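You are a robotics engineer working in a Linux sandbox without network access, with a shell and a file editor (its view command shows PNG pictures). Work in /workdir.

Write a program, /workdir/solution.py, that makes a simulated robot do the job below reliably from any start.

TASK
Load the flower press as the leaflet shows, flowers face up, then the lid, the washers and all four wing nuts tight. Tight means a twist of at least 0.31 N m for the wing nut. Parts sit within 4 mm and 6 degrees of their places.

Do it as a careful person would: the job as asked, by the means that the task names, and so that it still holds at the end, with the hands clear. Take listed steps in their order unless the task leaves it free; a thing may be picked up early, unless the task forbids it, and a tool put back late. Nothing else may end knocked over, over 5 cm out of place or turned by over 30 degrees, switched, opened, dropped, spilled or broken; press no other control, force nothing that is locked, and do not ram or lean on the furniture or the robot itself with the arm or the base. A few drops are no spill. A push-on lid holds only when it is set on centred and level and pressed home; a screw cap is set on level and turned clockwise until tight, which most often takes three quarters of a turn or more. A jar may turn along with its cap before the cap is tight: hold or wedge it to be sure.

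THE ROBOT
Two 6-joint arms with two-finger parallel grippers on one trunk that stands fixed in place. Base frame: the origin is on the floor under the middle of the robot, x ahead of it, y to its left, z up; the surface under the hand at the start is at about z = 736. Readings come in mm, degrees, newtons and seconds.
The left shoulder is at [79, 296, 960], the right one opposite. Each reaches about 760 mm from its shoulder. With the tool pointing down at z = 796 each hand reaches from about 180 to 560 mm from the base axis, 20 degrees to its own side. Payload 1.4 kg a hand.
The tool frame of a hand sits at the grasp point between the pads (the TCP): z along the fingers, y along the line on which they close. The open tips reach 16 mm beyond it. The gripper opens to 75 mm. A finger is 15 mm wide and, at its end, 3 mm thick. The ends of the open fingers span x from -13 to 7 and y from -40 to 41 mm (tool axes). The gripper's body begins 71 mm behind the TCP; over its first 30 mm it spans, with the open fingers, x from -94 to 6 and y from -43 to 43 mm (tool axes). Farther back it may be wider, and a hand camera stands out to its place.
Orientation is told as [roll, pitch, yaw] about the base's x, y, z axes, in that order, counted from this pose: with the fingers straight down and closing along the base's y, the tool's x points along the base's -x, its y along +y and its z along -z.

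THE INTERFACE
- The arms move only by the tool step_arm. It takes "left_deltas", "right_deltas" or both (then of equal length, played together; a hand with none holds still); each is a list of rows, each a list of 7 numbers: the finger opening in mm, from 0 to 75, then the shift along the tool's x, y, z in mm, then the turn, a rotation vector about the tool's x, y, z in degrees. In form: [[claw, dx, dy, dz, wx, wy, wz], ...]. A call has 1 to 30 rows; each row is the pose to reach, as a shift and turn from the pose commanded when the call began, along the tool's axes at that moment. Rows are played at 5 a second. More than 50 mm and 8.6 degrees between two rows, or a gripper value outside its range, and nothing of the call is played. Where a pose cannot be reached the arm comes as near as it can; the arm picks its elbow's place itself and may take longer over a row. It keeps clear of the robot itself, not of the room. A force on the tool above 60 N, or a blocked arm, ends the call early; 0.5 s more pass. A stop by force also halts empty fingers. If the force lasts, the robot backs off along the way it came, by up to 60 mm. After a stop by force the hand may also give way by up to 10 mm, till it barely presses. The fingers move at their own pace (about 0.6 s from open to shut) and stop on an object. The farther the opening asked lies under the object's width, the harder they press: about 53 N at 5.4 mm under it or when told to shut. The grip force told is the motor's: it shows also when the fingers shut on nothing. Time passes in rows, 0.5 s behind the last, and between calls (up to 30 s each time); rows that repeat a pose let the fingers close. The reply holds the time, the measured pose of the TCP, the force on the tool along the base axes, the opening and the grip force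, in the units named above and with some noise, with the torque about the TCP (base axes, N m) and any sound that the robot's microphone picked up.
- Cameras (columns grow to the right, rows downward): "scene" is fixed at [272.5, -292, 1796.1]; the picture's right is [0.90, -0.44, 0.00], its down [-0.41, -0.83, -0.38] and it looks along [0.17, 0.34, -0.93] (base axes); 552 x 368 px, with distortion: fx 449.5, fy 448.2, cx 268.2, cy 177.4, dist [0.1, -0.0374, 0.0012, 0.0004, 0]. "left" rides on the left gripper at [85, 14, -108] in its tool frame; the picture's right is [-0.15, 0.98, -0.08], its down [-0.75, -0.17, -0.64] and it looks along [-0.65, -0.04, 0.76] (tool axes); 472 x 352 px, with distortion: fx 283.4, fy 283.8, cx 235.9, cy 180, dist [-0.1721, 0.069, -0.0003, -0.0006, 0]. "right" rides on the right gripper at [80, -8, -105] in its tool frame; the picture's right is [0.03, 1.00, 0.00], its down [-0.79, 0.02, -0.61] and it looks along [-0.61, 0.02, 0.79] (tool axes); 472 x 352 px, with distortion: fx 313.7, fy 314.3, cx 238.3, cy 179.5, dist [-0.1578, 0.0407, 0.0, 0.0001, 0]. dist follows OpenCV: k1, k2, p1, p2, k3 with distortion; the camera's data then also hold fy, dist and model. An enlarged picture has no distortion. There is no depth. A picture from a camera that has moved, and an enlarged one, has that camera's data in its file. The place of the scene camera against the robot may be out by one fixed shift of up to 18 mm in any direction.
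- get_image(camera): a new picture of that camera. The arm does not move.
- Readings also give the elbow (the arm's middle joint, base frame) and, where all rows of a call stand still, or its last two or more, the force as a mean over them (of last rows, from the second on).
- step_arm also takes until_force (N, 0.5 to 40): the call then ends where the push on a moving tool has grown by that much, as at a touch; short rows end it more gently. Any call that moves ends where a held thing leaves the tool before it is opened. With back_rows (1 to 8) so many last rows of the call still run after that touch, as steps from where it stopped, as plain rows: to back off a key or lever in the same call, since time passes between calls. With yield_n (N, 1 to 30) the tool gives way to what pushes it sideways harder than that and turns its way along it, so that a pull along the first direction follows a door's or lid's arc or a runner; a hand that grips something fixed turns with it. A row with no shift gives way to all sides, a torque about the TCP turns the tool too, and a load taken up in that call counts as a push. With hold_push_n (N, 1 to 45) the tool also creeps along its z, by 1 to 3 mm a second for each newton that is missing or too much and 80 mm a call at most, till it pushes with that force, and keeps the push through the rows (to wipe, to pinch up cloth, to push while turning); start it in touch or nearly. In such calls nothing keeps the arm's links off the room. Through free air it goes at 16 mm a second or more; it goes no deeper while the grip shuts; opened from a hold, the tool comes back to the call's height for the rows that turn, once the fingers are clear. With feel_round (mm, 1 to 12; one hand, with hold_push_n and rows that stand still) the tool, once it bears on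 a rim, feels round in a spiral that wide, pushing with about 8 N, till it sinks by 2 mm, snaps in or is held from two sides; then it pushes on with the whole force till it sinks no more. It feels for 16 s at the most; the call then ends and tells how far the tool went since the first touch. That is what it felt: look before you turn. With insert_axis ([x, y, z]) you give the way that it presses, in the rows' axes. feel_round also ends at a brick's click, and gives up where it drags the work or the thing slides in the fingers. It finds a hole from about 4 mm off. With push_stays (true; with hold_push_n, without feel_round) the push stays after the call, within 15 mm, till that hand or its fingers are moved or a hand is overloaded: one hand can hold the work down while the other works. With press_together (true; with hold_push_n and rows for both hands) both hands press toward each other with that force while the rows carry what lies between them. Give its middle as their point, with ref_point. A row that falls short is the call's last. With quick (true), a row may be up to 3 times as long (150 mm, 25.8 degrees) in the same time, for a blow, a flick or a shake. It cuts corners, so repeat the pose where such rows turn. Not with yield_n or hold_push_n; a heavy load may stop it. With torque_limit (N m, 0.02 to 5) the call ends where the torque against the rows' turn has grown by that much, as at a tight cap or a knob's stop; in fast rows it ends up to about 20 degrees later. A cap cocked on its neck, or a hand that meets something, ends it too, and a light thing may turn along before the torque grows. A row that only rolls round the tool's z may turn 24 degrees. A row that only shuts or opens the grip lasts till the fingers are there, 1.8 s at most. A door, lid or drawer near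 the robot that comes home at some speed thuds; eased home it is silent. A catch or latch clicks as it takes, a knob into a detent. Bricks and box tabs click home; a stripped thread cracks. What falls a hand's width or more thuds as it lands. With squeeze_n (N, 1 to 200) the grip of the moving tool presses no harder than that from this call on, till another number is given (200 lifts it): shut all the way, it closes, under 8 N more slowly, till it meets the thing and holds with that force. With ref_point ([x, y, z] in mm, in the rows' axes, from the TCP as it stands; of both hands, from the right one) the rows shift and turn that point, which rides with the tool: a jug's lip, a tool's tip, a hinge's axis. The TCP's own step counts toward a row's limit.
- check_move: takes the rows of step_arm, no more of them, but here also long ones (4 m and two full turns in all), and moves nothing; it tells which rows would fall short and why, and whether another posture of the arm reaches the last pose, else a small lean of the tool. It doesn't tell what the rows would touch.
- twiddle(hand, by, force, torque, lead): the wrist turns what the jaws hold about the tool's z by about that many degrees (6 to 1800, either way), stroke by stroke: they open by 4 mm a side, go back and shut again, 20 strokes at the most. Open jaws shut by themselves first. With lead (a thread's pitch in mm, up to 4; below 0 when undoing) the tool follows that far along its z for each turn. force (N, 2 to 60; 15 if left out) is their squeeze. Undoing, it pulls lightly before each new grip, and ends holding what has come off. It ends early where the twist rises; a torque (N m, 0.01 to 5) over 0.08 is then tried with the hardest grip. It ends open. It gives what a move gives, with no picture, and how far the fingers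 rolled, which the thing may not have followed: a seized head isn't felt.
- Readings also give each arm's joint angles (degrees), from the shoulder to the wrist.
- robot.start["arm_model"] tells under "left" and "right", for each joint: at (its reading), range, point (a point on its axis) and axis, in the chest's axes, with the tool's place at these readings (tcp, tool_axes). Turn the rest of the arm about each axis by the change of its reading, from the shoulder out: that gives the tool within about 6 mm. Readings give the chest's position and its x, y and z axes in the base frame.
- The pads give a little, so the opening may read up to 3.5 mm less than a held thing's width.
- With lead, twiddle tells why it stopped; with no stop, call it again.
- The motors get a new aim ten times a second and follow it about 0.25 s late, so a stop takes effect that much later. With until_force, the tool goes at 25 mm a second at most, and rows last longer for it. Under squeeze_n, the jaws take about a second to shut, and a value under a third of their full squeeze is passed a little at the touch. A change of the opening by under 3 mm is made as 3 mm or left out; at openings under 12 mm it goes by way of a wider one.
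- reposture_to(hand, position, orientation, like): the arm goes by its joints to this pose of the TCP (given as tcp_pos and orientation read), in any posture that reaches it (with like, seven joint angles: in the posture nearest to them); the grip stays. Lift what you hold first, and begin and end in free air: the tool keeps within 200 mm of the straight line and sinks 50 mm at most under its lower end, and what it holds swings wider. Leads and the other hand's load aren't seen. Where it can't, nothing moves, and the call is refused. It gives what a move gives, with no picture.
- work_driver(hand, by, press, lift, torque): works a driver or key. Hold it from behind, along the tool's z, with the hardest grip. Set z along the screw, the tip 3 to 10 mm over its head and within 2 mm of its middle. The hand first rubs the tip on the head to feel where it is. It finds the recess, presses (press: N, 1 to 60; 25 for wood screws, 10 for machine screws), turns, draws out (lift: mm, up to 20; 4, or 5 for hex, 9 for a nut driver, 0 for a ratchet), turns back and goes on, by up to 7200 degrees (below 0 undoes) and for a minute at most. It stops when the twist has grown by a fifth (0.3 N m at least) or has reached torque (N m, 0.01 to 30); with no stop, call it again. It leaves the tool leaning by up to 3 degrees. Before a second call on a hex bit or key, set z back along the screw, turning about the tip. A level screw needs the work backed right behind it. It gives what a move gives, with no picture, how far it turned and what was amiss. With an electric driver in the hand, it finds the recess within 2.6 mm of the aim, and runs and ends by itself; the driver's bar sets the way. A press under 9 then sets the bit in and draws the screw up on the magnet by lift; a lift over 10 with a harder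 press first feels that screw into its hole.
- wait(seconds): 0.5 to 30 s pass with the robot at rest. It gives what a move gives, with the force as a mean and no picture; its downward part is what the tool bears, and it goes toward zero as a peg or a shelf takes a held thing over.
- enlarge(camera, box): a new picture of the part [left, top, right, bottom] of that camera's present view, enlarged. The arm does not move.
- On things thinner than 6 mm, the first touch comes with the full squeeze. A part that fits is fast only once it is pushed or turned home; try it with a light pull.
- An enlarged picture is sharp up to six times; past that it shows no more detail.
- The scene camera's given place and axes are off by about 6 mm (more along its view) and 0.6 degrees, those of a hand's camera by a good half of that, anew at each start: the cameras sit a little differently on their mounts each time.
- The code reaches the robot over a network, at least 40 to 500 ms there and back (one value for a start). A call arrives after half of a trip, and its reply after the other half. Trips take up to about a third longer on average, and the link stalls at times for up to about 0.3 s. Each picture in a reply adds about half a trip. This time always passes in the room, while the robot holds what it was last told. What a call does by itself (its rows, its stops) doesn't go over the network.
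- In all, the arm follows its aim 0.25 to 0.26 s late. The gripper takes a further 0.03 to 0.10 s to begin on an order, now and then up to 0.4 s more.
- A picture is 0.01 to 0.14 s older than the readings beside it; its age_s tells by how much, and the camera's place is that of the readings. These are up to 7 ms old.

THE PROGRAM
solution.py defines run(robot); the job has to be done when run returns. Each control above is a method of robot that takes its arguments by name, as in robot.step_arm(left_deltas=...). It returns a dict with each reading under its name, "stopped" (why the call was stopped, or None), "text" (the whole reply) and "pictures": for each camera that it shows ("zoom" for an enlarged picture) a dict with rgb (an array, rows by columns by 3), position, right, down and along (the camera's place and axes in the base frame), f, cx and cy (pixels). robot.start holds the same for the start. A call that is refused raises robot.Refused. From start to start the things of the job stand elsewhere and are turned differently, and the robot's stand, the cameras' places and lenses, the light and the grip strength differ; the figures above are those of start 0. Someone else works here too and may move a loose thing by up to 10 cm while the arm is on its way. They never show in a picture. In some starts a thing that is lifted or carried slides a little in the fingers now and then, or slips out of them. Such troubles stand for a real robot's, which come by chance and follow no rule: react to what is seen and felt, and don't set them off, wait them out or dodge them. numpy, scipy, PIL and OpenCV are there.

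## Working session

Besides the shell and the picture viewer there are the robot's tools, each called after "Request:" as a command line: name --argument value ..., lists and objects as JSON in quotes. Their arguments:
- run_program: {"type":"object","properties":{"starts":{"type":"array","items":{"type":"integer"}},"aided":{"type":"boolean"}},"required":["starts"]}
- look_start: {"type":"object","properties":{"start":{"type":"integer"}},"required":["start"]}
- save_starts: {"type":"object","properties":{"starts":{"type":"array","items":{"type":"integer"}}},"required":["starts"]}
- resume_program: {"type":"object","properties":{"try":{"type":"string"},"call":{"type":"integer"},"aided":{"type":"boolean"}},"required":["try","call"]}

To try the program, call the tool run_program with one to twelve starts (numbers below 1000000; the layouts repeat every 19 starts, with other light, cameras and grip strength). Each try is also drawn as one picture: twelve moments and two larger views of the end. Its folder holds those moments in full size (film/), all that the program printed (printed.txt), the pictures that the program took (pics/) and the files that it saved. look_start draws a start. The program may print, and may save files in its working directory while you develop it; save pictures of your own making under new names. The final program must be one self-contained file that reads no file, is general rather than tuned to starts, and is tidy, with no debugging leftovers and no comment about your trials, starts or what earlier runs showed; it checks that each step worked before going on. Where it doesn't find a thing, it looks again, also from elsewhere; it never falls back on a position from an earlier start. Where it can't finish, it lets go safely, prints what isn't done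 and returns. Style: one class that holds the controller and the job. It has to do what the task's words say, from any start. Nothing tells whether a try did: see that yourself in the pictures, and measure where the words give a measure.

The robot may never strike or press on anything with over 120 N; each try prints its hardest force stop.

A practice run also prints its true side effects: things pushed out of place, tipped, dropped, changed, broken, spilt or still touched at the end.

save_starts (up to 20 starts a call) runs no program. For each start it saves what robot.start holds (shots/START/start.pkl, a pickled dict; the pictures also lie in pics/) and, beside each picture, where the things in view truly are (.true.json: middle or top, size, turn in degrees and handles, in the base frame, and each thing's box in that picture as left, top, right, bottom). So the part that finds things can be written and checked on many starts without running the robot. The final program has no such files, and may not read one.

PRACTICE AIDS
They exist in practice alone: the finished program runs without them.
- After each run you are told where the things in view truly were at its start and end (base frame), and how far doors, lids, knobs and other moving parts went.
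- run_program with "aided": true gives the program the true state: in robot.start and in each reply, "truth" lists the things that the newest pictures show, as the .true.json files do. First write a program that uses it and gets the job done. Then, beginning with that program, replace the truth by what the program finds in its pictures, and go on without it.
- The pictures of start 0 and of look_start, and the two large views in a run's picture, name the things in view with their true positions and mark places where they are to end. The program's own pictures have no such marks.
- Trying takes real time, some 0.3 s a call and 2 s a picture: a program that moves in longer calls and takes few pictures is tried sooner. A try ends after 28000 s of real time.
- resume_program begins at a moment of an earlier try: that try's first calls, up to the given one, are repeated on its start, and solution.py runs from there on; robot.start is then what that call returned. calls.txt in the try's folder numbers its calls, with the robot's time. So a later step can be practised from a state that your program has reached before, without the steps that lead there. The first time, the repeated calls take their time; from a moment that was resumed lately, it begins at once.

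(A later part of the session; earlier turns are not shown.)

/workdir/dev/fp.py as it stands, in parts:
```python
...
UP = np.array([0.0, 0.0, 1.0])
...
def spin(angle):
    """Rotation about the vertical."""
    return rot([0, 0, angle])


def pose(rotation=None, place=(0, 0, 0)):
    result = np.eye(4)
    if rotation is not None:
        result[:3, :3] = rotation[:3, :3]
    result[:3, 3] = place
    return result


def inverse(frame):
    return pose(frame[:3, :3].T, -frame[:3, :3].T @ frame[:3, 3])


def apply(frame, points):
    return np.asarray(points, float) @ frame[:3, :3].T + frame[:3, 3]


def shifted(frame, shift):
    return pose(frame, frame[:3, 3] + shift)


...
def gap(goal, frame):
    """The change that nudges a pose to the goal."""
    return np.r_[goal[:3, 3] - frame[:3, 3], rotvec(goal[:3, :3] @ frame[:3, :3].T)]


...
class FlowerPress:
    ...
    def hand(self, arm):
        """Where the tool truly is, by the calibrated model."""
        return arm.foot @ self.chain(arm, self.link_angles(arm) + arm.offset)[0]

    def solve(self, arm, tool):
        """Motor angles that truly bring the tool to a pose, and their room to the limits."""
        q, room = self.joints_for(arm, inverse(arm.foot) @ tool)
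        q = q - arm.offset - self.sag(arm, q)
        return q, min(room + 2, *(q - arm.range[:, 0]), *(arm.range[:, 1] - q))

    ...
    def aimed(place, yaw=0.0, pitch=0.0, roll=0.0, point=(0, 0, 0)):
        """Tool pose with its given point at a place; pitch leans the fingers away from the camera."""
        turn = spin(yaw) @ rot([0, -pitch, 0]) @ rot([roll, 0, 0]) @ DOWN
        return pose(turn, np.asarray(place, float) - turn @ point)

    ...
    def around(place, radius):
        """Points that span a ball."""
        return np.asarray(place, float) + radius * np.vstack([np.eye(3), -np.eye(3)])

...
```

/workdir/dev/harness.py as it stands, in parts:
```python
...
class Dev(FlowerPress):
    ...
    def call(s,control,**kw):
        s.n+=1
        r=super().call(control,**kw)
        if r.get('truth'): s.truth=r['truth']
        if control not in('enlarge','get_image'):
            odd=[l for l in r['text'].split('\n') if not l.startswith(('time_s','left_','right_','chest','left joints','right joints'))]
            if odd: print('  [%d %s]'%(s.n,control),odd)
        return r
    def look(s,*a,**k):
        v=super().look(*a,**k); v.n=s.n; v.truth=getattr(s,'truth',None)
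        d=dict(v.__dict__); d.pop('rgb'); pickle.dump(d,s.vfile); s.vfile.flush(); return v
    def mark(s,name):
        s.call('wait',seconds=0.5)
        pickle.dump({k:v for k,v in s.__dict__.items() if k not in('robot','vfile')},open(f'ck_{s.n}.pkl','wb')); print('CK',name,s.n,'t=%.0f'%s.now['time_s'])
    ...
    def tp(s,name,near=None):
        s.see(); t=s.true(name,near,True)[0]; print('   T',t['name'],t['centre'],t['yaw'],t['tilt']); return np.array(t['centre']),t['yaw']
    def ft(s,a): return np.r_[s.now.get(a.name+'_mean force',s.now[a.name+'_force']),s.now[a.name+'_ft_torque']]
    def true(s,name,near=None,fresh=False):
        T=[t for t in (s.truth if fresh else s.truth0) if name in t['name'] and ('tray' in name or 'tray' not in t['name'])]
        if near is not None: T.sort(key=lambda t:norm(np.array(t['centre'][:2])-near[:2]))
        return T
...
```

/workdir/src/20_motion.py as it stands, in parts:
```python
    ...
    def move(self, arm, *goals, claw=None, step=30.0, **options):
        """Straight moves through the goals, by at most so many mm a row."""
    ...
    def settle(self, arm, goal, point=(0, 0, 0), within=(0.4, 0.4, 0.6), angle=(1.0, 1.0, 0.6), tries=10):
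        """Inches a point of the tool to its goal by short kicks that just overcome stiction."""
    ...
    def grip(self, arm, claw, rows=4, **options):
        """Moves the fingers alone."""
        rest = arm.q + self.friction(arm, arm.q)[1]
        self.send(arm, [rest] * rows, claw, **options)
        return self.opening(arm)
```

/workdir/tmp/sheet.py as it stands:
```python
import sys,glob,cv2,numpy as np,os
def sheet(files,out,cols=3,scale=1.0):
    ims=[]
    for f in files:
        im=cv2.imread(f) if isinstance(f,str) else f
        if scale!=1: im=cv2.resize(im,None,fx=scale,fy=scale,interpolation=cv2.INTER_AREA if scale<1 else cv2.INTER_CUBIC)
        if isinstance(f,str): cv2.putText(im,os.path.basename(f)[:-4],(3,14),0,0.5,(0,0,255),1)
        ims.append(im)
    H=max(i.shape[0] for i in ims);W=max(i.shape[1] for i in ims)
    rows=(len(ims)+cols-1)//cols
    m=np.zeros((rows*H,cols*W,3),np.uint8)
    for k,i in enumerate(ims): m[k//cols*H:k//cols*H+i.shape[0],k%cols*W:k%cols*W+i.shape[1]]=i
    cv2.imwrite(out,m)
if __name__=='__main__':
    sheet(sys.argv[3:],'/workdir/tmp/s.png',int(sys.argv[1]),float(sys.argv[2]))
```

```bash
cd /workdir && cat src/30_camera.py src/40_calibrate.py dev/harness.py solution.py
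```

```text
    # ------------------------------------------------------------------ pictures

    @staticmethod
    def camera_pose(picture):
        axes = np.array([picture["right"], picture["down"], picture["along"]]).T
        return pose(rot(rotvec(axes)), picture["position"])

    def look(self, arm=None, points=None):
        """An undistorted picture from a hand or the scene camera, enlarged to frame the points."""
        name = arm.name if arm else "scene"
        lens = self.lenses[name]
        tool = self.hand(arm) if arm else None
        frame = tool @ arm.mount if arm else self.scene_pose
        size = np.array(lens["rgb"].shape[1::-1])
        low, high = np.zeros(2), size
        if points is not None:
            seen = apply(inverse(frame), points)
            flat = np.clip(seen[:, :2] / np.maximum(seen[:, 2:], 10), -1.1, 1.1)
            square = (flat ** 2).sum(1, keepdims=True)
            pixels = flat * (1 + lens["dist"][0] * square + lens["dist"][1] * square ** 2) * lens["f"]
            pixels = np.clip(pixels + [lens["cx"], lens["cy"]], 0, size)
            span = size * np.clip((np.ptp(pixels, axis=0) / size).max(), 1 / 6, 1)
            low = np.clip((pixels.min(0) + pixels.max(0) - span) / 2, 0, size - span)
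            high = low + span
        box = [int(round(edge)) for edge in (*low, *high)]
        picture = self.call("enlarge", camera=name, box=box)["pictures"]["zoom"]
        return Record(rgb=np.asarray(picture["rgb"]), f=picture["f"], frame=frame, tool=tool, name=name,
                      centre=np.array([picture["cx"], picture["cy"]]),
                      angles=self.link_angles(arm) if arm else None, opening=self.opening(arm) if arm else None)

    @staticmethod
    def around(place, radius):
        """Points that span a ball."""
        return np.asarray(place, float) + radius * np.vstack([np.eye(3), -np.eye(3)])

    @staticmethod
    def project(view, points):
        seen = (np.asarray(points, float) - view.frame[:3, 3]) @ view.frame[:3, :3]
        return seen[..., :2] / np.maximum(seen[..., 2:], 1.0) * view.f + view.centre

    @staticmethod
    def rays(view, pixels):
        flat = (np.asarray(pixels, float) - view.centre) / view.f
        return flat @ view.frame[:3, :2].T + view.frame[:3, 2]

    def lift(self, view, pixels, height):
        """The points at a height that these pixels show."""
        rays = self.rays(view, pixels)
        return view.frame[:3, 3] + rays * (height - view.frame[2, 3]) / rays[..., 2:]

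    @staticmethod
    def rectify(view, plane, shape, pitch, image=None):
        """The picture as it lies on a plane: rows along the plane's x, columns along its y."""
        seen = inverse(view.frame) @ plane
        lens = np.array([[view.f, 0, view.centre[0]], [0, view.f, view.centre[1]], [0, 0, 1]])
        warp = lens @ np.c_[seen[:3, 1] * pitch, seen[:3, 0] * pitch, seen[:3, 3]]
        flat = cv2.warpPerspective(view.rgb if image is None else image, warp, tuple(shape[::-1]),
                                   flags=cv2.INTER_LINEAR | cv2.WARP_INVERSE_MAP)
        rows, columns = np.ogrid[:shape[0], :shape[1]]
        flat[warp[2, 0] * columns + warp[2, 1] * rows + warp[2, 2] <= 0] = 0
        return flat
    # ------------------------------------------------------------------ calibration

    # x, distance from the middle, height of the tool, yaw inward, pitch, roll
    TOUR = [(230, 300, 200, 0, -12, 0), (290, 230, 190, 25, -12, 0), (320, 170, 170, 55, -12, 8),
            (280, 120, 150, 90, -5, -10), (310, 70, 150, 115, -15, 10), (290, 10, 130, 135, 0, -8),
            (320, 110, 100, 85, -15, -12), (260, 30, 110, 55, 5, 15), (220, 130, 90, 15, -20, -10),
            (280, 100, 140, -20, -15, 12), (290, 170, 100, -55, 0, -12), (260, 220, 150, -80, -20, 10),
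            (330, 260, 120, -100, -10, -12), (260, 330, 90, -50, -25, 0), (210, 310, 120, 0, 0, 15),
            (320, 350, 100, 50, -15, -15), (430, 330, 130, 85, -5, 12), (380, 220, 170, 100, 0, 0)]
    FINGER_MARK = np.array([6.6, 1.4, 12.2])
    MAP_CORNER = np.array([110.0, -520.0])
    MAP_SHAPE = (520, 1160)

    def calibrate(self):
        """Finds the arms' true geometry, the cameras' mounts and the table's height.

        Both hands photograph the table from many postures; its grain has to agree in all pictures.
        """
        views, marks = [], []
        for arm in self.arms:
            self.anchor(arm)
            self.park(arm)
        for arm in self.arms:
            for number, (x, y, height, yaw, pitch, roll) in enumerate(self.TOUR):
                place = [x, y * arm.side, self.table + height]
                self.swing(arm, self.aimed(place, -yaw * arm.side, pitch, roll * arm.side), claw=75)
                views.append(self.look(arm))
                if number in (6, 8, 11):
                    for side in (-1, 1):
                        mark = (self.FINGER_MARK + [0, self.opening(arm) / 2, 0]) * [1, side, 1]
                        view = self.look(arm, apply(self.hand(arm), self.around(mark, 16)))
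                        marks.append((view, mark))
            self.park(arm)
        self.fit_arms(views, marks)

    def find_fingertip(self, view, mark):
        """Direction in the camera's axes to the end of a dark finger before a light ground."""
        grey = blur(view.rgb.astype(np.float32).mean(2), 1.0)
        level = cv2.threshold(grey.astype(np.uint8), 0, 1, cv2.THRESH_OTSU)[0]
        along = unit(np.diff(self.project(view, apply(view.tool, [mark, mark + [1, 0, 0.5]])), axis=0))[0]
        scale = view.f / 150
        for _ in range(2):
            labels = ndimage.label(grey < level)[0]
            if not labels[-1].any():
                return None
            finger = np.argwhere(labels == np.bincount(labels[-1])[1:].argmax() + 1)[:, ::-1]
            end = finger[finger @ along > (finger @ along).max() - scale].mean(0)
            patch = cv2.getRectSubPix(grey, (int(10 * scale),) * 2, tuple(end))
            dark, light = np.percentile(patch, [8, 70])
            level = (dark + light) / 2
        if light < dark + 25 or norm(end - self.project(view, apply(view.tool, mark))) > 14 * scale:
            return None
        return (end - view.centre) / view.f

    def grain(self, view, coarse):
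        """The table's grain and paint specks as seen from above, and where the table shows."""
        plane = pose(None, [*self.MAP_CORNER, self.table])
        flat = self.rectify(view, plane, self.MAP_SHAPE, 1.0).astype(np.float32)
        rows, columns = np.ogrid[:flat.shape[0], :flat.shape[1]]
        under = view.frame[:2, 3] - self.MAP_CORNER
        tone = np.log(flat + 10)
        light, warmth = tone.mean(2), blur(tone[..., 0] - tone[..., 2], 1.5)
        bare = (np.hypot(rows - under[0], columns - under[1]) < 360) & (flat[..., 2] < 250) & (light > 4.2)
        likely = bare & (light > 4.8) & (warmth > -0.05)
        if likely.sum() < 500:
            return np.zeros_like(flat, np.float16), np.zeros_like(bare)
        bare &= np.abs(warmth - np.median(warmth[likely])) < 0.22
        bare &= (np.abs(blur(light, 1) - blur(light, 3)) < 0.06) & (light > np.median(light[likely]) - 0.7)
        bare = cv2.erode(bare.astype(np.float32), np.ones((9, 9)))

        def band(image, fine, broad):
            sharp, soft = (blur(image * bare, sigma) / (blur(bare, sigma) + 1e-4) for sigma in (fine, broad))
            return (sharp - soft) * bare

        layers = [np.clip(band(light, *((1.2, 3.5) if coarse else (0.7, 2.5))), -0.03, 0.03),
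                  2.0 * band(tone[..., 0] - tone[..., 1], 1.2 + coarse, 5 + 3 * coarse),
                  1.5 * band(tone[..., 2] - tone[..., 1], 1.2 + coarse, 5 + 3 * coarse)]
        return np.dstack(layers).astype(np.float16), bare > 0

    def match_grain(self, views, reach):
        """Pairs of rays from two pictures to the same spot of the table, with their weights."""
        half = 26 if reach > 15 else 20
        grains = [self.grain(view, reach > 15) for view in views]
        wide = half + reach
        pairs = []
        for row, column in product(*(range(wide, size - wide, 28) for size in self.MAP_SHAPE)):
            def cut(image, size):
                return image[row - size:row + size, column - size:column + size].astype(np.float32)

            spot = np.r_[self.MAP_CORNER + [row, column], self.table]
            seen = [k for k, (_, bare) in enumerate(grains) if cut(bare, half).mean() > 0.75]
            nearest = min(seen, key=lambda k: norm(views[k].frame[:3, 3] - spot), default=None)
            for place, second in enumerate(seen):
                for first in {nearest, seen[place // 2], seen[place - 1]} - {second}:
                    found = self.best_shift(cut(grains[second][0], wide), cut(grains[first][0], half))
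                    if found:
                        ends = [(first, spot), (second, spot + np.r_[found[0], 0])]
                        pairs.append((first, second, *(apply(inverse(views[k].frame), end) for k, end in ends),
                                      found[1]))
        return [np.array(column) for column in zip(*pairs)]

    @staticmethod
    def best_shift(image, patch):
        """Where a patch lies from an image's middle, and how sharply, as a weight matrix."""
        score = cv2.matchTemplate(image, patch, cv2.TM_CCORR_NORMED)
        peak = np.array(np.unravel_index(score.argmax(), score.shape))
        if score.max() < 0.5 or peak.min() == 0 or peak.max() == len(score) - 1:
            return None
        top = score[peak[0] - 1:peak[0] + 2, peak[1] - 1:peak[1] + 2].astype(float)
        skew = (top[0, 0] + top[2, 2] - top[0, 2] - top[2, 0]) / 4
        bend = -np.array([[top[:, 1] @ [1, -2, 1], skew], [skew, top[1] @ [1, -2, 1]]])
        sharpness, axes = np.linalg.eigh(bend)
        if sharpness[0] < 1e-3:
            return None
        rest = np.linalg.solve(bend, [top[2, 1] - top[0, 1], top[1, 2] - top[1, 0]]) / 2
        weight = np.sqrt(np.minimum(sharpness ** 1.5 * 60 / (1.02 - top[1, 1]), 60))
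        return np.clip(rest, -1.5, 1.5) + peak - len(score) // 2, (axes * weight).T

    def fit_arms(self, views, marks):
        """Bundle adjustment of both arms' errors, with the grain matched ever more closely."""
        tips = [(view.name, mark, self.find_fingertip(view, mark)) for view, mark in marks]
        tips = [tip for tip in tips if tip[2] is not None]
        per_arm = [1.2, 0.8, 0.8, 2, 2, 2.5] + [1.5] * 3 + [0.5, 1] + [5, 5, 7] + [0.6] * 3
        spread = np.r_[per_arm, per_arm, 10, np.tile([0.07, 0.04, 0.04, 0.06, 0.05, 0.05], len(views))]
        errors = np.zeros(len(spread))
        guess = self.table
        for reach in (0, 28, 20, 8, 3):
            pairs = self.match_grain(views, reach) if reach else []
            for step in range(10):
                slope = self.place_views(views, errors, guess)
                normal, pull = np.diag(spread ** -2), errors / spread ** 2
                for rows, miss in self.tip_misses(tips, len(errors), max(3.0, 60 / 2 ** step)):
                    normal, pull = normal + rows.T @ rows, pull + rows.T @ miss
                if pairs:
                    rows, miss = self.grain_misses(views, pairs, max(1.5, 2 * reach / 1.7 ** step))
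                    normal, pull = normal + slope.T @ (rows.T @ rows @ slope), pull + slope.T @ (rows.T @ miss)
                errors -= np.linalg.solve(normal, pull)
            self.place_views(views, errors, guess)
            if pairs: print(reach, len(pairs[0]), np.percentile(np.abs(miss), [50, 90]), self.table)  # DEV
        print(errors[:17], errors[17:34], len(tips), np.sqrt(np.diag(np.linalg.inv(normal)))[17:35], sep='\n')  # DEV

    def place_views(self, views, errors, guess):
        """Applies the arms' errors; returns how they move each camera and the table."""
        self.table = guess + errors[34]
        slope = np.zeros((6 * len(views) + 1, len(errors)))
        slope[-1, 34] = 1
        for arm, first in zip(self.arms, (0, 17)):
            own = errors[first:first + 17]
            base = arm.shoulder - 60 * UP
            arm.offset = own[:6].copy()
            arm.foot = pose(rot([*own[9:11], 0]), base + own[6:9]) @ pose(None, -base)
            arm.mount = arm.told_mount @ pose(rot(own[14:]), own[11:14])
            for k, view in enumerate(views):
                if view.name == arm.name:
                    rows, loose = slope[6 * k:6 * k + 6], slice(35 + 6 * k, 41 + 6 * k)
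                    tool, axes, points = self.chain(arm, view.angles + arm.offset + errors[loose])
                    view.tool = arm.foot @ tool
                    view.frame = view.tool @ arm.mount
                    rows[:, loose] = self.jacobian(axes, points, view.frame[:3, 3])
                    rows[:, first:first + 17] = np.c_[
                        rows[:, loose], np.eye(6, 3), self.jacobian(np.eye(2, 3), base, view.frame[:3, 3]),
                        np.kron(np.eye(2), view.frame[:3, :3])]
        return slope

    def tip_misses(self, tips, count, limit):
        """How far each fingertip is seen from where the camera's mount puts it, with slopes."""
        for name, mark, seen in tips:
            first = 11 if name == "left" else 28
            point = apply(inverse(getattr(self, name).mount), mark)
            miss = (point[:2] - seen * point[2]) / 0.25
            rows = np.zeros((2, count))
            rows[:, first:first + 6] = np.c_[np.eye(2), -seen] @ np.c_[
                -np.eye(3), -np.radians(np.cross(np.eye(3), point)).T] / 0.25
            weight = (1 + miss @ miss / limit ** 2) ** -0.5
            yield rows * weight, miss * weight

    def grain_misses(self, views, pairs, limit):
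        """How far apart the paired rays meet the table, with slopes by camera pose and table height."""
        frames = np.array([view.frame for view in views])
        heights = frames[:, 2, 3] - self.table
        sums = heights[pairs[0]] + heights[pairs[1]]
        misses, slopes = 0, []
        for index, ray, sign in ((pairs[0], pairs[2], 1), (pairs[1], pairs[3], -1)):
            ray = np.einsum("nij,nj->ni", frames[index, :3, :3], ray)
            ray *= -heights[index, None] / ray[:, 2:]
            slide = np.concatenate([np.broadcast_to(np.eye(2), (len(ray), 2, 2)),
                                    -ray[:, :2, None] / ray[:, 2:, None]], 2)
            swing = np.radians(np.stack([np.cross(axis, ray) for axis in np.eye(3)], 2))
            slopes.append(sign * pairs[4] @ np.concatenate([slide, slide @ swing], 2))
            misses = misses + sign * np.einsum("nij,nj->ni", pairs[4], frames[index, :2, 3] + ray[:, :2])
        slopes = np.concatenate(slopes, 2)
        slopes[..., [2, 8]] -= (misses / sums[:, None])[..., None]
        slopes = np.concatenate([slopes, -slopes[..., 2:3] - slopes[..., 8:9]], 2)
        weight = (1 + (misses ** 2).sum(1, keepdims=True) / limit ** 2) ** -0.5
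        columns = np.c_[6 * pairs[0][:, None] + np.arange(6), 6 * pairs[1][:, None] + np.arange(6),
                        np.full(len(misses), 6 * len(views))]
        rows = sparse.csr_matrix(((slopes * weight[..., None]).ravel(), np.repeat(columns, 2, 0).ravel(),
                                  13 * np.arange(2 * len(misses) + 1)))
        return rows, (misses * weight).ravel()

    def park(self, arm):
        self.swing(arm, self.aimed([250, arm.side * 430, 960]))
import pickle,os,time,glob,traceback
from fp import *
np.set_printoptions(precision=2,suppress=True,linewidth=200)
class Dev(FlowerPress):
    def __init__(s,robot,resume=None):
        if resume:
            s.__dict__.update(pickle.load(open('/workdir/runs/'+resume,'rb'))); s.robot=robot
            if 'left_tcp_pos' in robot.start: s.now=robot.start
        else:
            super().__init__(robot); s.n=0; s.truth0=robot.start.get('truth'); s.key='%.0f_%.0f_%.0f'%tuple(s.scene_pose[:3,3])
        s.vfile=open('views.pkl','ab')
    def call(s,control,**kw):
        s.n+=1
        r=super().call(control,**kw)
        if r.get('truth'): s.truth=r['truth']
        if control not in('enlarge','get_image'):
            odd=[l for l in r['text'].split('\n') if not l.startswith(('time_s','left_','right_','chest','left joints','right joints'))]
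            if odd: print('  [%d %s]'%(s.n,control),odd)
        return r
    def look(s,*a,**k):
        v=super().look(*a,**k); v.n=s.n; v.truth=getattr(s,'truth',None)
        d=dict(v.__dict__); d.pop('rgb'); pickle.dump(d,s.vfile); s.vfile.flush(); return v
    def mark(s,name):
        s.call('wait',seconds=0.5)
        pickle.dump({k:v for k,v in s.__dict__.items() if k not in('robot','vfile')},open(f'ck_{s.n}.pkl','wb')); print('CK',name,s.n,'t=%.0f'%s.now['time_s'])
    def calibrate(s):
        f=f'/workdir/cache/{s.key}.pkl'
        if os.path.exists(f):
            d=pickle.load(open(f,'rb')); s.table=d['table']
            for a in s.arms: a.offset,a.foot,a.mount=d[a.name]; s.anchor(a); s.park(a)
        else:
            super().calibrate()
            d=dict(table=s.table,**{a.name:(a.offset,a.foot,a.mount) for a in s.arms})
            pickle.dump(d,open(s.key+'.cal','wb'))
            try: pickle.dump(d,open(f,'wb'))
            except OSError: pass
    def see(s):
        s.call('get_image',camera='scene'); T=list(s.truth)
        for c in('left','right'):
            s.call('get_image',camera=c); T+=[t for t in s.truth if not any(t['name']==u['name'] and norm(np.array(t['centre'])-u['centre'])<3 for u in T)]
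        s.truth=T
    def tp(s,name,near=None):
        s.see(); t=s.true(name,near,True)[0]; print('   T',t['name'],t['centre'],t['yaw'],t['tilt']); return np.array(t['centre']),t['yaw']
    def ft(s,a): return np.r_[s.now.get(a.name+'_mean force',s.now[a.name+'_force']),s.now[a.name+'_ft_torque']]
    def true(s,name,near=None,fresh=False):
        T=[t for t in (s.truth if fresh else s.truth0) if name in t['name'] and ('tray' in name or 'tray' not in t['name'])]
        if near is not None: T.sort(key=lambda t:norm(np.array(t['centre'][:2])-near[:2]))
        return T
def views(run):
    out={}; f=open(f'/workdir/runs/{run}/views.pkl','rb'); pics=sorted(glob.glob(f'/workdir/runs/{run}/pics/*zoom.png'),key=lambda p:int(os.path.basename(p).split('_')[0]))
    while True:
        try: d=pickle.load(f)
        except EOFError:
            for v,p in zip(list(out.values())[::-1],pics[::-1]): v.file=p
            return out
        out[d['n']]=LazyView(run=run,**d)
class LazyView(Record):
    def __getattr__(s,k):
        if k!='rgb': raise AttributeError(k)
        s.rgb=cv2.imread(s.file)[...,::-1].copy(); return s.rgb
def offline(run,ck=None):
    f=f'/workdir/runs/{run}/ck_{ck}.pkl' if ck else min(glob.glob(f'/workdir/runs/{run}/ck_*.pkl'),key=lambda f:int(f.split('_')[-1][:-4]))
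    s=Dev.__new__(Dev); s.__dict__.update(pickle.load(open(f,'rb'))); return s
def grid(v,frame,half,pitch,step):
    "picture on the xy plane of frame; rows x, columns y, grid lines every step"
    n=[int(2*h/pitch) for h in half]
    im=np.ascontiguousarray(FlowerPress.rectify(v,frame@pose(None,[-half[0],-half[1],0]),n,pitch)[...,::-1]); o=im.copy()
    for a in np.arange(-(max(half)//step),max(half)//step+1)*step:
        r,c=int(round((a+half[0])/pitch)),int(round((a+half[1])/pitch))
        cv2.line(o,(0,r),(n[1],r),(255,255,0)); cv2.line(o,(c,0),(c,n[0]),(255,255,0))
        for i in(im,o): cv2.putText(i,'%g'%a,(0,r),0,0.35,(0,0,255)); cv2.putText(i,'%g'%a,(c,10),0,0.35,(0,0,255))
    return cv2.addWeighted(im,.7,o,.3,0)
import sys; sys.path.insert(0,'/workdir/dev')
from harness import *
def run(robot):
    s=Dev(robot); s.calibrate(); s.mark('cal'); L,R=s.arms; rs=np.random.RandomState(0)
    P=np.array([250,-220,s.table+80]); s.swing(R,s.aimed(P))
    for k in range(12):
        G=s.aimed(P+[60,0,0]+rs.uniform(-30,30,3),rs.uniform(-30,100)); s.move(R,G); e=gap(G,s.hand(R)); n=s.n
        ok=s.settle(R,G); print(e,ok,s.n-n,gap(G,s.hand(R)))
    print(R.kick.T)
    G=s.aimed([280,-200,s.table+22]); s.move(R,G,claw=20); s.settle(R,G)
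    for z in (17,15,13,11,8):
        s.move(R,s.aimed([280,-200,s.table+z]),step=2); print(z,s.hand(R)[:3,3]-[0,0,s.table],s.ft(R))
    q=R.q.copy()
    for f in (5,10,20,30):
        s.send(R,[q+s.effort(R,q,-UP*f)]*4); print(f,s.effort(R,q,-UP*f),R.q-q,s.hand(R)[:3,3]-[0,0,s.table],s.ft(R))
    s.move(R,s.aimed([280,-200,s.table+80]))
    c,yaw=s.tp('nut',[354,-18])
    G=s.aimed([c[0],c[1],s.table+5],wrap(yaw+90-40,180)+40,point=[1,0,14]); s.move(R,shifted(G,UP*25),claw=46); s.settle(R,shifted(G,UP*25),within=1); s.move(R,G,step=6); s.settle(R,G,within=.7)
    s.look(R,s.around(c,25)); print(s.grip(R,0,6,squeeze_n=20),s.now['right_grip_force']); s.look(R,s.around(c,25))
    s.move(R,shifted(G,UP*100)); s.look(R,apply(s.hand(R),s.around([0,0,10],25))); s.move(R,s.aimed([300,-250,s.table+130],30))
    c,yaw=s.tp('base'); k=s.true('base')[0]['size'][0]/160; yaw=wrap(yaw+45,180)-45
    B=pose(spin(yaw),[c[0],c[1],s.table]); H=s.aimed([-52*k,0,38],0,15,point=[-6,0,5]); print(s.solve(L,B@H),s.solve(L,shifted(B@H,UP*50)))
    s.swing(L,shifted(B@H@pose(None,[30,0,-60]),UP*30)); s.move(L,B@H@pose(None,[20,0,-50]),B@H,step=12); s.settle(L,B@H,within=1.5); s.look(L)
    print(s.grip(L,0,6,squeeze_n=200)); s.look(L); s.mark('gripped')
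    B2=pose(spin(-45),[330,-20,s.table]); s.move(L,B2@H,step=12); print(gap(B2@H,s.hand(L)),s.ft(L)); s.tp('base'); s.look(L)
    s.move(L,B2@H,step=12); print(gap(B2@H,s.hand(L)),s.ft(L))
    s.grip(L,75); s.move(L,shifted(s.hand(L),UP*70),step=15); s.look(L); s.park(L); s.tp('base'); s.mark('moved')
```

```bash
cd /workdir && ls runs/010_start18 runs/010_start18/film | head -60 && tail -30 runs/010_start18/printed.txt && cat shots/18/pics/000_scene.true.json | head -60; ls shots/18 shots/18/pics
```

```text
runs/010_start18:
198_220_1810.cal
calls.txt
ck_168.pkl
ck_182.pkl
ck_93.pkl
film
film.png
pics
printed.txt
solution.py
views.pkl

runs/010_start18/film:
00_0s.png
01_18s.png
02_35s.png
03_57s.png
04_74s.png
05_91s.png
06_108s.png
07_151s.png
08_179s.png
09_220s.png
10_249s.png
11_272s.png
[-1.12 -0.63 -0.25  0.03  0.07  0.36] True 3 [-0.01 -0.06  0.17  0.21 -0.2   0.52]
[ 0.61  2.23  0.37  0.07 -0.19 -0.16] True 2 [-0.14 -0.27 -0.28 -0.73  0.03  0.01]
[ 1.13  0.46  0.56 -0.06 -0.2   0.44] True 2 [ 0.16  0.11 -0.23 -0.17  0.02  0.  ]
[ 1.77  0.65  0.7   0.   -0.06 -0.45] True 1 [ 0.04  0.19  0.26 -0.03  0.52  0.13]
[ 0.18 -0.77 -0.12 -0.1  -0.02 -0.32] True 1 [-0.08  0.   -0.27  0.24  0.15  0.07]
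[-1.24 -1.33 -0.39 -0.43  0.51  0.41] True 3 [ 0.07  0.07  0.07 -0.05  0.07  0.01]
[-1.25 -0.91 -0.81 -0.02 -0.03 -0.56] True 3 [-0.18 -0.13 -0.13  0.36 -0.4  -0.04]
[ 0.99  1.18  1.7  -0.04 -0.19  0.13] True 4 [ 0.02  0.21 -0.08 -0.37  0.18  0.19]
[[2.   1.96 2.   1.79 1.83 2.19]
 [2.   1.62 2.   2.27 2.09 1.69]]
17 [ 279.49 -200.22   16.39] [ 0.6  -0.5  -0.1   0.    0.   -0.04]
15 [ 280.61 -200.23   15.1 ] [ 1.3  -0.2   1.3   0.02 -0.05 -0.02]
13 [ 280.19 -200.3    14.36] [-1.3  -1.    3.1   0.08 -0.05 -0.02]
11 [ 280.16 -200.29   14.35] [-0.7   0.6   5.1   0.05 -0.1  -0.05]
8 [ 280.23 -200.26   14.16] [-1.3  -1.1   6.3   0.08 -0.05 -0.05]
5 [ 0.    0.79  0.4  -1.33  0.37  0.02] [-0.03 -0.03  0.   -0.    0.08  0.02] [ 280.39 -200.43   14.24] [ 0.67 -0.42  6.23  0.15 -0.05 -0.05]
10 [ 0.    1.57  0.79 -2.66  0.75  0.05] [-0.12  0.03 -0.01  0.01  0.09 -0.01] [ 280.43 -200.44   14.26] [ 0.21 -0.52  7.95  0.08  0.   -0.03]
20 [ 0.    3.14  1.58 -5.31  1.49  0.1 ] [-0.06  0.08  0.03 -0.08  0.23  0.  ] [ 280.6  -200.8    14.22] [ 0.36 -0.61 17.57  0.21  0.04 -0.09]
30 [ 0.    4.71  2.37 -7.97  2.24  0.15] [-0.07  0.1   0.1  -0.16  0.26  0.01] [ 280.46 -200.94   13.98] [ 0.48 -0.88 27.09  0.3   0.03 -0.08]
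   T wing nut [354.0, -18.0, 755.0] -144.0 0
29.8 16.2
   T flower press base [517.0, 114.0, 782.0] -98.0 0
(array([ 16.81,  56.03,  64.15,  54.97,  75.19, -81.65]), np.float64(32.14232643455057)) (array([ 16.77,  53.01,  58.18,  63.97,  75.19, -81.68]), np.float64(23.14865143916998))
59.8
CK gripped 168 t=253
[-0.18 -7.74  1.57 -1.94 -0.05 -0.17] [ 3.2  -1.1  -0.8   0.01  0.02  0.02]
   T flower press base [328.0, -12.0, 783.0] -48.0 1
[ 3.6  -5.12  1.67 -1.39 -0.85  0.05] [ 1.1  -1.6  -0.5   0.12  0.03  0.01]
   T flower press base [322.0, -16.0, 782.0] -49.0 0
CK moved 182 t=272
{"time_s": 0.0, "things": [{"name": "flower press base", "centre": [517.0, 114.0, 782.0], "size": [152.0, 91.0, 70.0], "yaw": -98.0, "tilt": 0, "foot_top_z": [747.0, 817.0], "box": [209, 166, 272, 219]}, {"name": "spacer card", "centre": [425.0, 285.0, 763.0], "size": [114.0, 48.0, 4.0], "yaw": 96.0, "tilt": 0, "foot_top_z": [761.0, 765.0], "box": [169, 280, 202, 315]}, {"name": "daisy blotter", "centre": [476.0, 429.0, 763.0], "size": [114.0, 48.0, 4.0], "yaw": 98.0, "tilt": 0, "foot_top_z": [761.0, 765.0], "box": [96, 285, 154, 348]}, {"name": "spacer card", "centre": [630.0, 313.0, 763.0], "size": [114.0, 48.0, 4.0], "yaw": 101.0, "tilt": 0, "foot_top_z": [761.0, 765.0], "box": [100, 197, 153, 251]}, {"name": "fern blotter", "centre": [566.0, 303.0, 763.0], "size": [114.0, 48.0, 4.0], "yaw": -80.0, "tilt": 0, "foot_top_z": [761.0, 765.0], "box": [122, 215, 168, 270]}, {"name": "spacer card", "centre": [487.0, 293.0, 763.0], "size": [114.0, 48.0, 4.0], "yaw": -81.0, "tilt": 0, "foot_top_z": [761.0, 765.0], "box": [148, 251, 183, 295]}, {"name": "pansy blotter", "centre": [542.0, 435.0, 763.0], "size": [114.0, 48.0, 4.0], "yaw": -82.0, "tilt": 0, "foot_top_z": [761.0, 765.0], "box": [75, 264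, 133, 324]}, {"name": "spacer card", "centre": [611.0, 446.0, 763.0], "size": [114.0, 48.0, 4.0], "yaw": 102.0, "tilt": 0, "foot_top_z": [761.0, 765.0], "box": [50, 244, 108, 303]}, {"name": "flower press lid", "centre": [563.0, -76.0, 777.0], "size": [152.0, 91.0, 32.0], "yaw": 59.0, "tilt": 3, "foot_top_z": [757.0, 798.0], "box": [246, 108, 318, 158]}, {"name": "thick washer", "centre": [514.0, -27.0, 761.0], "size": [17.0, 17.0, 3.0], "yaw": -95.0, "tilt": 0, "foot_top_z": [760.0, 763.0], "box": [276, 158, 283, 166]}, {"name": "thick washer", "centre": [512.0, -146.0, 761.0], "size": [17.0, 17.0, 3.0], "yaw": -77.0, "tilt": 0, "foot_top_z": [760.0, 763.0], "box": [315, 126, 322, 134]}, {"name": "thick washer", "centre": [513.0, -198.0, 761.0], "size": [17.0, 17.0, 3.0], "yaw": -81.0, "tilt": 0, "foot_top_z": [760.0, 763.0], "box": [331, 112, 338, 120]}, {"name": "wing nut", "centre": [354.0, -18.0, 755.0], "size": [30.0, 14.0, 17.0], "yaw": -144.0, "tilt": 0, "foot_top_z": [747.0, 764.0], "box": [319, 213, 332, 220]}, {"name": "wing nut", "centre": [437.0, -102.0, 759.0], "size": [30.0, 14.0, 17.0], "yaw": 109.0, "tilt": 0, "foot_top_z": [750.0, 768.0], "box": [324, 158, 331, 171]}, {"name": "wing nut", "centre": [422.0, -253.0, 755.0], "size": [30.0, 14.0, 17.0], "yaw": 177.0, "tilt": 0, "foot_top_z": [747.0, 764.0], "box": [373, 123, 383, 134]}, {"name": "wing nut", "centre": [430.0, -188.0, 759.0], "size": [30.0, 14.0, 17.0], "yaw": 117.0, "tilt": 0, "foot_top_z": [750.0, 768.0], "box": [352, 136, 359, 149]}]}shots/18:
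pics
start.pkl

shots/18/pics:
000_left.json
000_left.png
000_left.true.json
000_right.json
000_right.png
000_right.true.json
000_scene.json
000_scene.png
000_scene.true.json
```

View /workdir/start0/pics/000_scene.png

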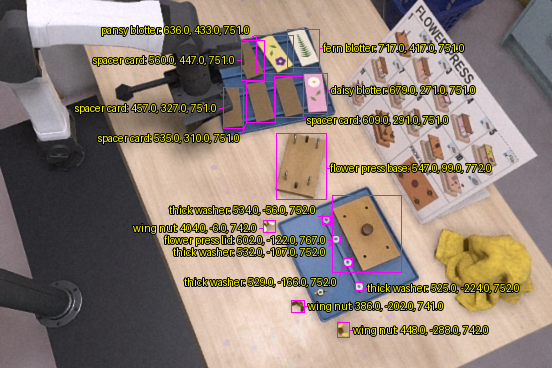

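```bash
cd /workdir && cat > solution.py <<'EOF'
import sys; sys.path.insert(0,'/workdir/dev')
from harness import *
def run(robot):
    s=Dev(robot,'010_start18/ck_182.pkl'); L,R=s.arms
    c,yaw=s.tp('base'); k=s.true('base')[0]['size'][0]/160
    n,ny=s.tp('nut',s.hand(R)[:3,3]); print('nut in hand',apply(inverse(s.hand(R)),n), s.table)
    B=pose(spin(yaw),[c[0],c[1],s.table]); S=apply(B,[52*k,-29*k,74*k]); print(S)
    pt=[1,0,19]
    G=s.aimed(S+UP*8,90,point=pt); print(s.solve(R,G)); s.move(R,shifted(G,UP*20)); s.move(R,G,step=6); s.settle(R,G)
    s.look(R,s.around(S+UP*8,25)); s.look(None,s.around(S,25))
    n,ny=s.tp('nut',s.hand(R)[:3,3]); print('nut in hand',apply(inverse(s.hand(R)),n))
    G=shifted(G,[*(S-n)[:2],0]); s.settle(R,G); s.look(R,s.around(S+UP*8,25)); s.tp('nut',s.hand(R)[:3,3])
    s.mark('above')
    for dz in (5,7,9,11,13):
        s.move(R,shifted(G,-UP*dz),step=2); print(dz,gap(G,s.hand(R)),s.ft(R))
    s.look(R,s.around(S+UP*8,25)); s.tp('nut',s.hand(R)[:3,3]); s.mark('on')
    r=s.call('twiddle',hand='right',by=360,lead=1.0); print(r['text'])
    s.look(R,s.around(S+UP*8,25)); s.tp('nut',s.hand(R)[:3,3]); print(gap(G,s.hand(R)))
    r=s.call('twiddle',hand='right',by=1080,lead=1.0)
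    s.look(R,s.around(S+UP*8,25)); s.tp('nut',s.hand(R)[:3,3]); print(gap(G,s.hand(R))); s.tp('base')
EOF
```

```text
(no output)
```

Request:
resume_program --try "010_start18" --call 182 --aided true

```text
start 18: the program ran to its end; ended at 379 s after 44 calls; force stops 0; side effects: fp base is still touched; fp nut0 is still touched; picture: runs/011_start18/film.png
truly, at the start (base frame, mm): flower press base middle [517.0, 114.0, 782.0], turned -98.0 degrees; spacer card middle [425.0, 285.0, 763.0], turned 96.0 degrees; daisy blotter middle [476.0, 429.0, 763.0], turned 98.0 degrees; spacer card middle [630.0, 313.0, 763.0], turned 101.0 degrees; fern blotter middle [566.0, 303.0, 763.0], turned -80.0 degrees; spacer card middle [487.0, 293.0, 763.0], turned -81.0 degrees; pansy blotter middle [542.0, 435.0, 763.0], turned -82.0 degrees; spacer card middle [611.0, 446.0, 763.0], turned 102.0 degrees; flower press lid middle [563.0, -76.0, 777.0], turned 59.0 degrees; thick washer middle [514.0, -27.0, 761.0], turned -95.0 degrees; thick washer middle [512.0, -146.0, 761.0], turned -77.0 degrees; thick washer middle [513.0, -198.0, 761.0], turned -81.0 degrees; wing nut middle [354.0, -18.0, 755.0], turned -144.0 degrees; wing nut middle [437.0, -102.0, 759.0], turned 109.0 degrees; wing nut middle [422.0, -253.0, 755.0], turned 177.0 degrees; wing nut middle [430.0, -188.0, 759.0], turned 117.0 degrees
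truly, at the end (base frame, mm): flower press base middle [323.0, -15.0, 782.0], turned -48.0 degrees; spacer card middle [425.0, 285.0, 763.0], turned 96.0 degrees; daisy blotter middle [476.0, 429.0, 763.0], turned 98.0 degrees; spacer card middle [630.0, 313.0, 763.0], turned 101.0 degrees; fern blotter middle [566.0, 303.0, 763.0], turned -80.0 degrees; spacer card middle [487.0, 293.0, 763.0], turned -81.0 degrees; pansy blotter middle [542.0, 435.0, 763.0], turned -82.0 degrees; spacer card middle [611.0, 446.0, 763.0], turned 102.0 degrees; flower press lid middle [531.0, -125.0, 777.0], turned 78.0 degrees; thick washer middle [469.0, -95.0, 761.0], turned -75.0 degrees; thick washer middle [506.0, -207.0, 761.0], turned -57.0 degrees; thick washer middle [525.0, -256.0, 761.0], turned -60.0 degrees; wing nut middle [336.0, -70.0, 818.0], turned 13.0 degrees; wing nut middle [441.0, -343.0, 755.0], turned 178.0 degrees; wing nut middle [443.0, -275.0, 759.0], turned 137.0 degrees; wing nut tray middle [509.0, -174.0, 753.0], turned -69.0 degrees
   T flower press base [322.0, -16.0, 782.0] -49.0 0
   T wing nut [308.0, -252.0, 867.0] 120.0 0
nut in hand [-4.52 -4.85 12.48] 748.8552824458746
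[333.62 -71.36 819.16]
(array([ 44.  ,  31.4 ,  95.53,  53.59,  90.11, -47.64]), np.float64(34.412129832196314))
   T wing nut [337.0, -69.0, 834.0] -180.0 1
nut in hand [-1.2  -3.25 12.15]
   T wing nut [333.0, -72.0, 834.0] -180.0 1
CK above 203 t=286
5 [-0.72 -0.08  4.86 -0.05  0.05  0.26] [-1.1  -0.6  -0.7   0.01  0.02  0.01]
7 [-0.54 -0.07  7.12 -0.05  0.05  0.05] [ 0.6  -0.8  -0.1   0.02 -0.01  0.02]
9 [-0.94 -0.54  8.02 -0.14  0.17  0.09] [ 0.   -0.5   0.7  -0.01  0.02  0.01]
11 [-0.73 -0.29 10.28 -0.16  0.18  0.09] [-1.3  -0.1   0.2   0.01  0.03 -0.01]
13 [-0.76 -0.28 13.05 -0.18  0.2   0.09] [-0.4   0.6  -0.1   0.01  0.01 -0.01]
   T wing nut [335.0, -71.0, 821.0] -180.0 0
CK on 213 t=298
  [214 twiddle] ['fingers rolled: 173.0', 'strokes: 5', 'stopped: the arm has no room for the strokes']
time_s: 330.5
left_tcp_pos: [264.7, 433.0, 960.6]
left_orientation: [2.2, -2.2, -0.6]
left_force: [0.0, 0.4, -0.1]
left_ft_torque: [0.02, -0.03, 0.03]
left_opening: 74.6
left_grip_force: 0.0
left_joint angles: [-27.5, -0.5, 0.0, 109.1, 68.3, 90.9, -28.1]
left_elbow: [76.0, 308.1, 1224.0]
right_tcp_pos: [335.2, -64.2, 823.8]
right_orientation: [-0.6, 0.1, -64.9]
right_force: [3.7, 2.5, 0.5]
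right_ft_torque: [-0.07, -0.05, 0.06]
right_opening: 29.8
right_grip_force: 10.7
right_joint angles: [33.6, 27.1, 0.0, 108.0, 45.6, 89.9, 98.5]
right_elbow: [177.1, -222.1, 1195.1]
chest position: [0.0, 0.1, 959.9]
chest axes: [[1.0, 0.0, 0.0], [0.0, 1.0, 0.0], [0.0, 0.0, 1.0]]
fingers rolled: 173.0
strokes: 5
stopped: the arm has no room for the strokes
   T wing nut [338.0, -70.0, 817.0] 14.0 0
[ -1.96 -13.96  21.5    0.27  -0.09 156.3 ]
  [219 twiddle] ['fingers rolled: 0.0', 'strokes: 0', 'stopped: the grip shut on nothing']
   T wing nut [336.0, -70.0, 818.0] 13.0 0
[-10.86 -13.71  49.04  -2.93  -0.88 174.94]
   T flower press base [323.0, -15.0, 782.0] -48.0 0
```

```bash
cd /workdir && ls runs/011_start18/pics/*zoom.png && python3 tmp/sheet.py 3 1.0 runs/011_start18/pics/*zoom.png; cat runs/011_start18/calls.txt | tail -45 | cut -c1-200
```

```text
runs/011_start18/pics/226_zoom.png
runs/011_start18/pics/227_zoom.png
runs/011_start18/pics/232_zoom.png
runs/011_start18/pics/242_zoom.png
runs/011_start18/pics/249_zoom.png
runs/011_start18/pics/255_zoom.png
182 272.0 s wait
183 272.1 s get_image
184 272.4 s get_image
185 272.6 s get_image
186 272.9 s get_image
187 273.1 s get_image
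188 273.3 s get_image
189 276.8 s step_arm
190 279.2 s step_arm
191 280.5 s step_arm
192 281.8 s step_arm
193 281.9 s enlarge
194 282.1 s enlarge
195 282.4 s get_image
196 282.6 s get_image
197 282.9 s get_image
198 284.2 s step_arm
199 284.3 s enlarge
200 284.6 s get_image
201 284.8 s get_image
202 285.0 s get_image
203 286.3 s wait
204 288.5 s step_arm
205 290.4 s step_arm
206 292.1 s step_arm
207 293.9 s step_arm
208 295.8 s step_arm
209 295.9 s enlarge
210 296.2 s get_image
211 296.4 s get_image
212 296.6 s get_image
213 297.9 s wait
214 330.5 s twiddle
215 330.6 s enlarge
216 330.9 s get_image
217 331.1 s get_image
218 331.3 s get_image
219 377.5 s twiddle
220 377.6 s enlarge
221 377.9 s get_image
222 378.1 s get_image
223 378.3 s get_image
224 378.6 s get_image
225 378.8 s get_image
226 379.0 s get_image
```

View /workdir/tmp/s.png

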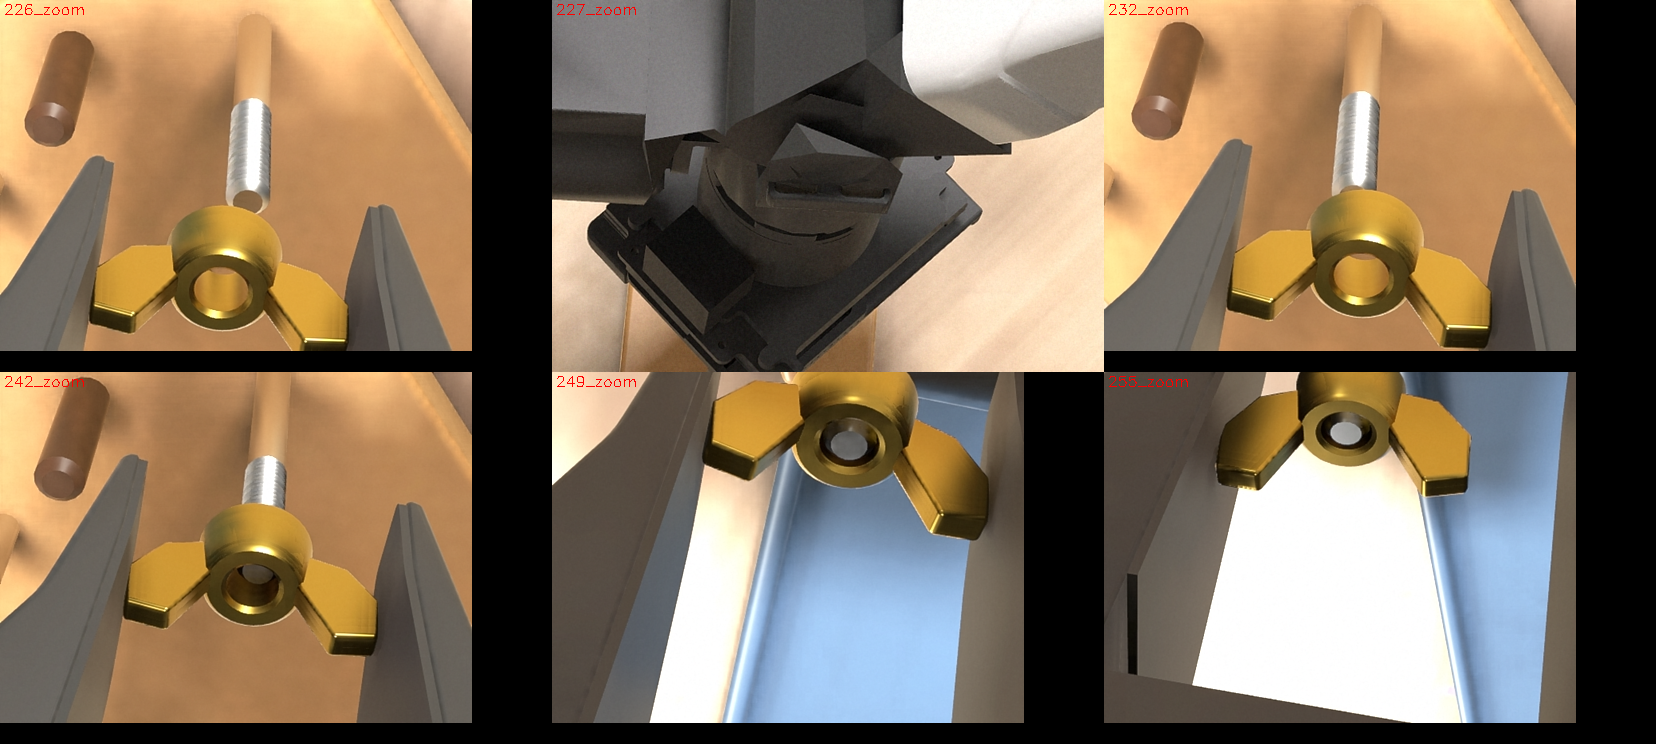

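```bash
cd /workdir && cat > solution.py <<'EOF'
import sys; sys.path.insert(0,'/workdir/dev')
from harness import *
def run(robot):
    s=Dev(robot,'011_start18/ck_213.pkl'); L,R=s.arms
    def nut():
        s.call('get_image',camera='right'); t=s.true('nut',s.hand(R)[:3,3],True)[0]; b=s.true('base',None,True)
        return t['centre'],t['foot_top_z'],t['yaw'],t['tilt'],b and (b[0]['centre'],b[0]['yaw'])
    G=s.hand(R); print(nut())
    for dz in (2,4,6,8):
        s.move(R,shifted(G,-UP*dz),step=2); print(dz,gap(G,s.hand(R)),s.ft(R),nut())
    pt=np.array([-3.5,0,12]); P=apply(s.hand(R),pt)
    s.look(R,s.around(P,25))
    def turn(a,b,claw=None,dz=0):
        n=int(abs(b-a)/15+.99)
        s.move(R,*[s.aimed(P+UP*dz*k/n,a+(b-a)*k/n,point=pt) for k in range(1,n+1)],step=50,claw=claw)
    print([ (y,round(s.solve(R,s.aimed(P,y,point=pt))[1])) for y in range(-90,181,30)])
    turn(90,-40); print(apply(s.hand(R),pt)-P,s.ft(R),nut())
    for i in range(8):
        s.grip(R,44,2); turn(-40,140); e=apply(s.hand(R),pt)-P; o=s.grip(R,0,5,squeeze_n=20); print('  ',e,o,nut())
        turn(140,-40,dz=-.5); P[2]-=.5; print(i,apply(s.hand(R),pt)-P,s.ft(R),nut(),s.now['time_s']); s.look(R,s.around(P,25))
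    s.mark('turned')
EOF
```

```text
(no output)
```

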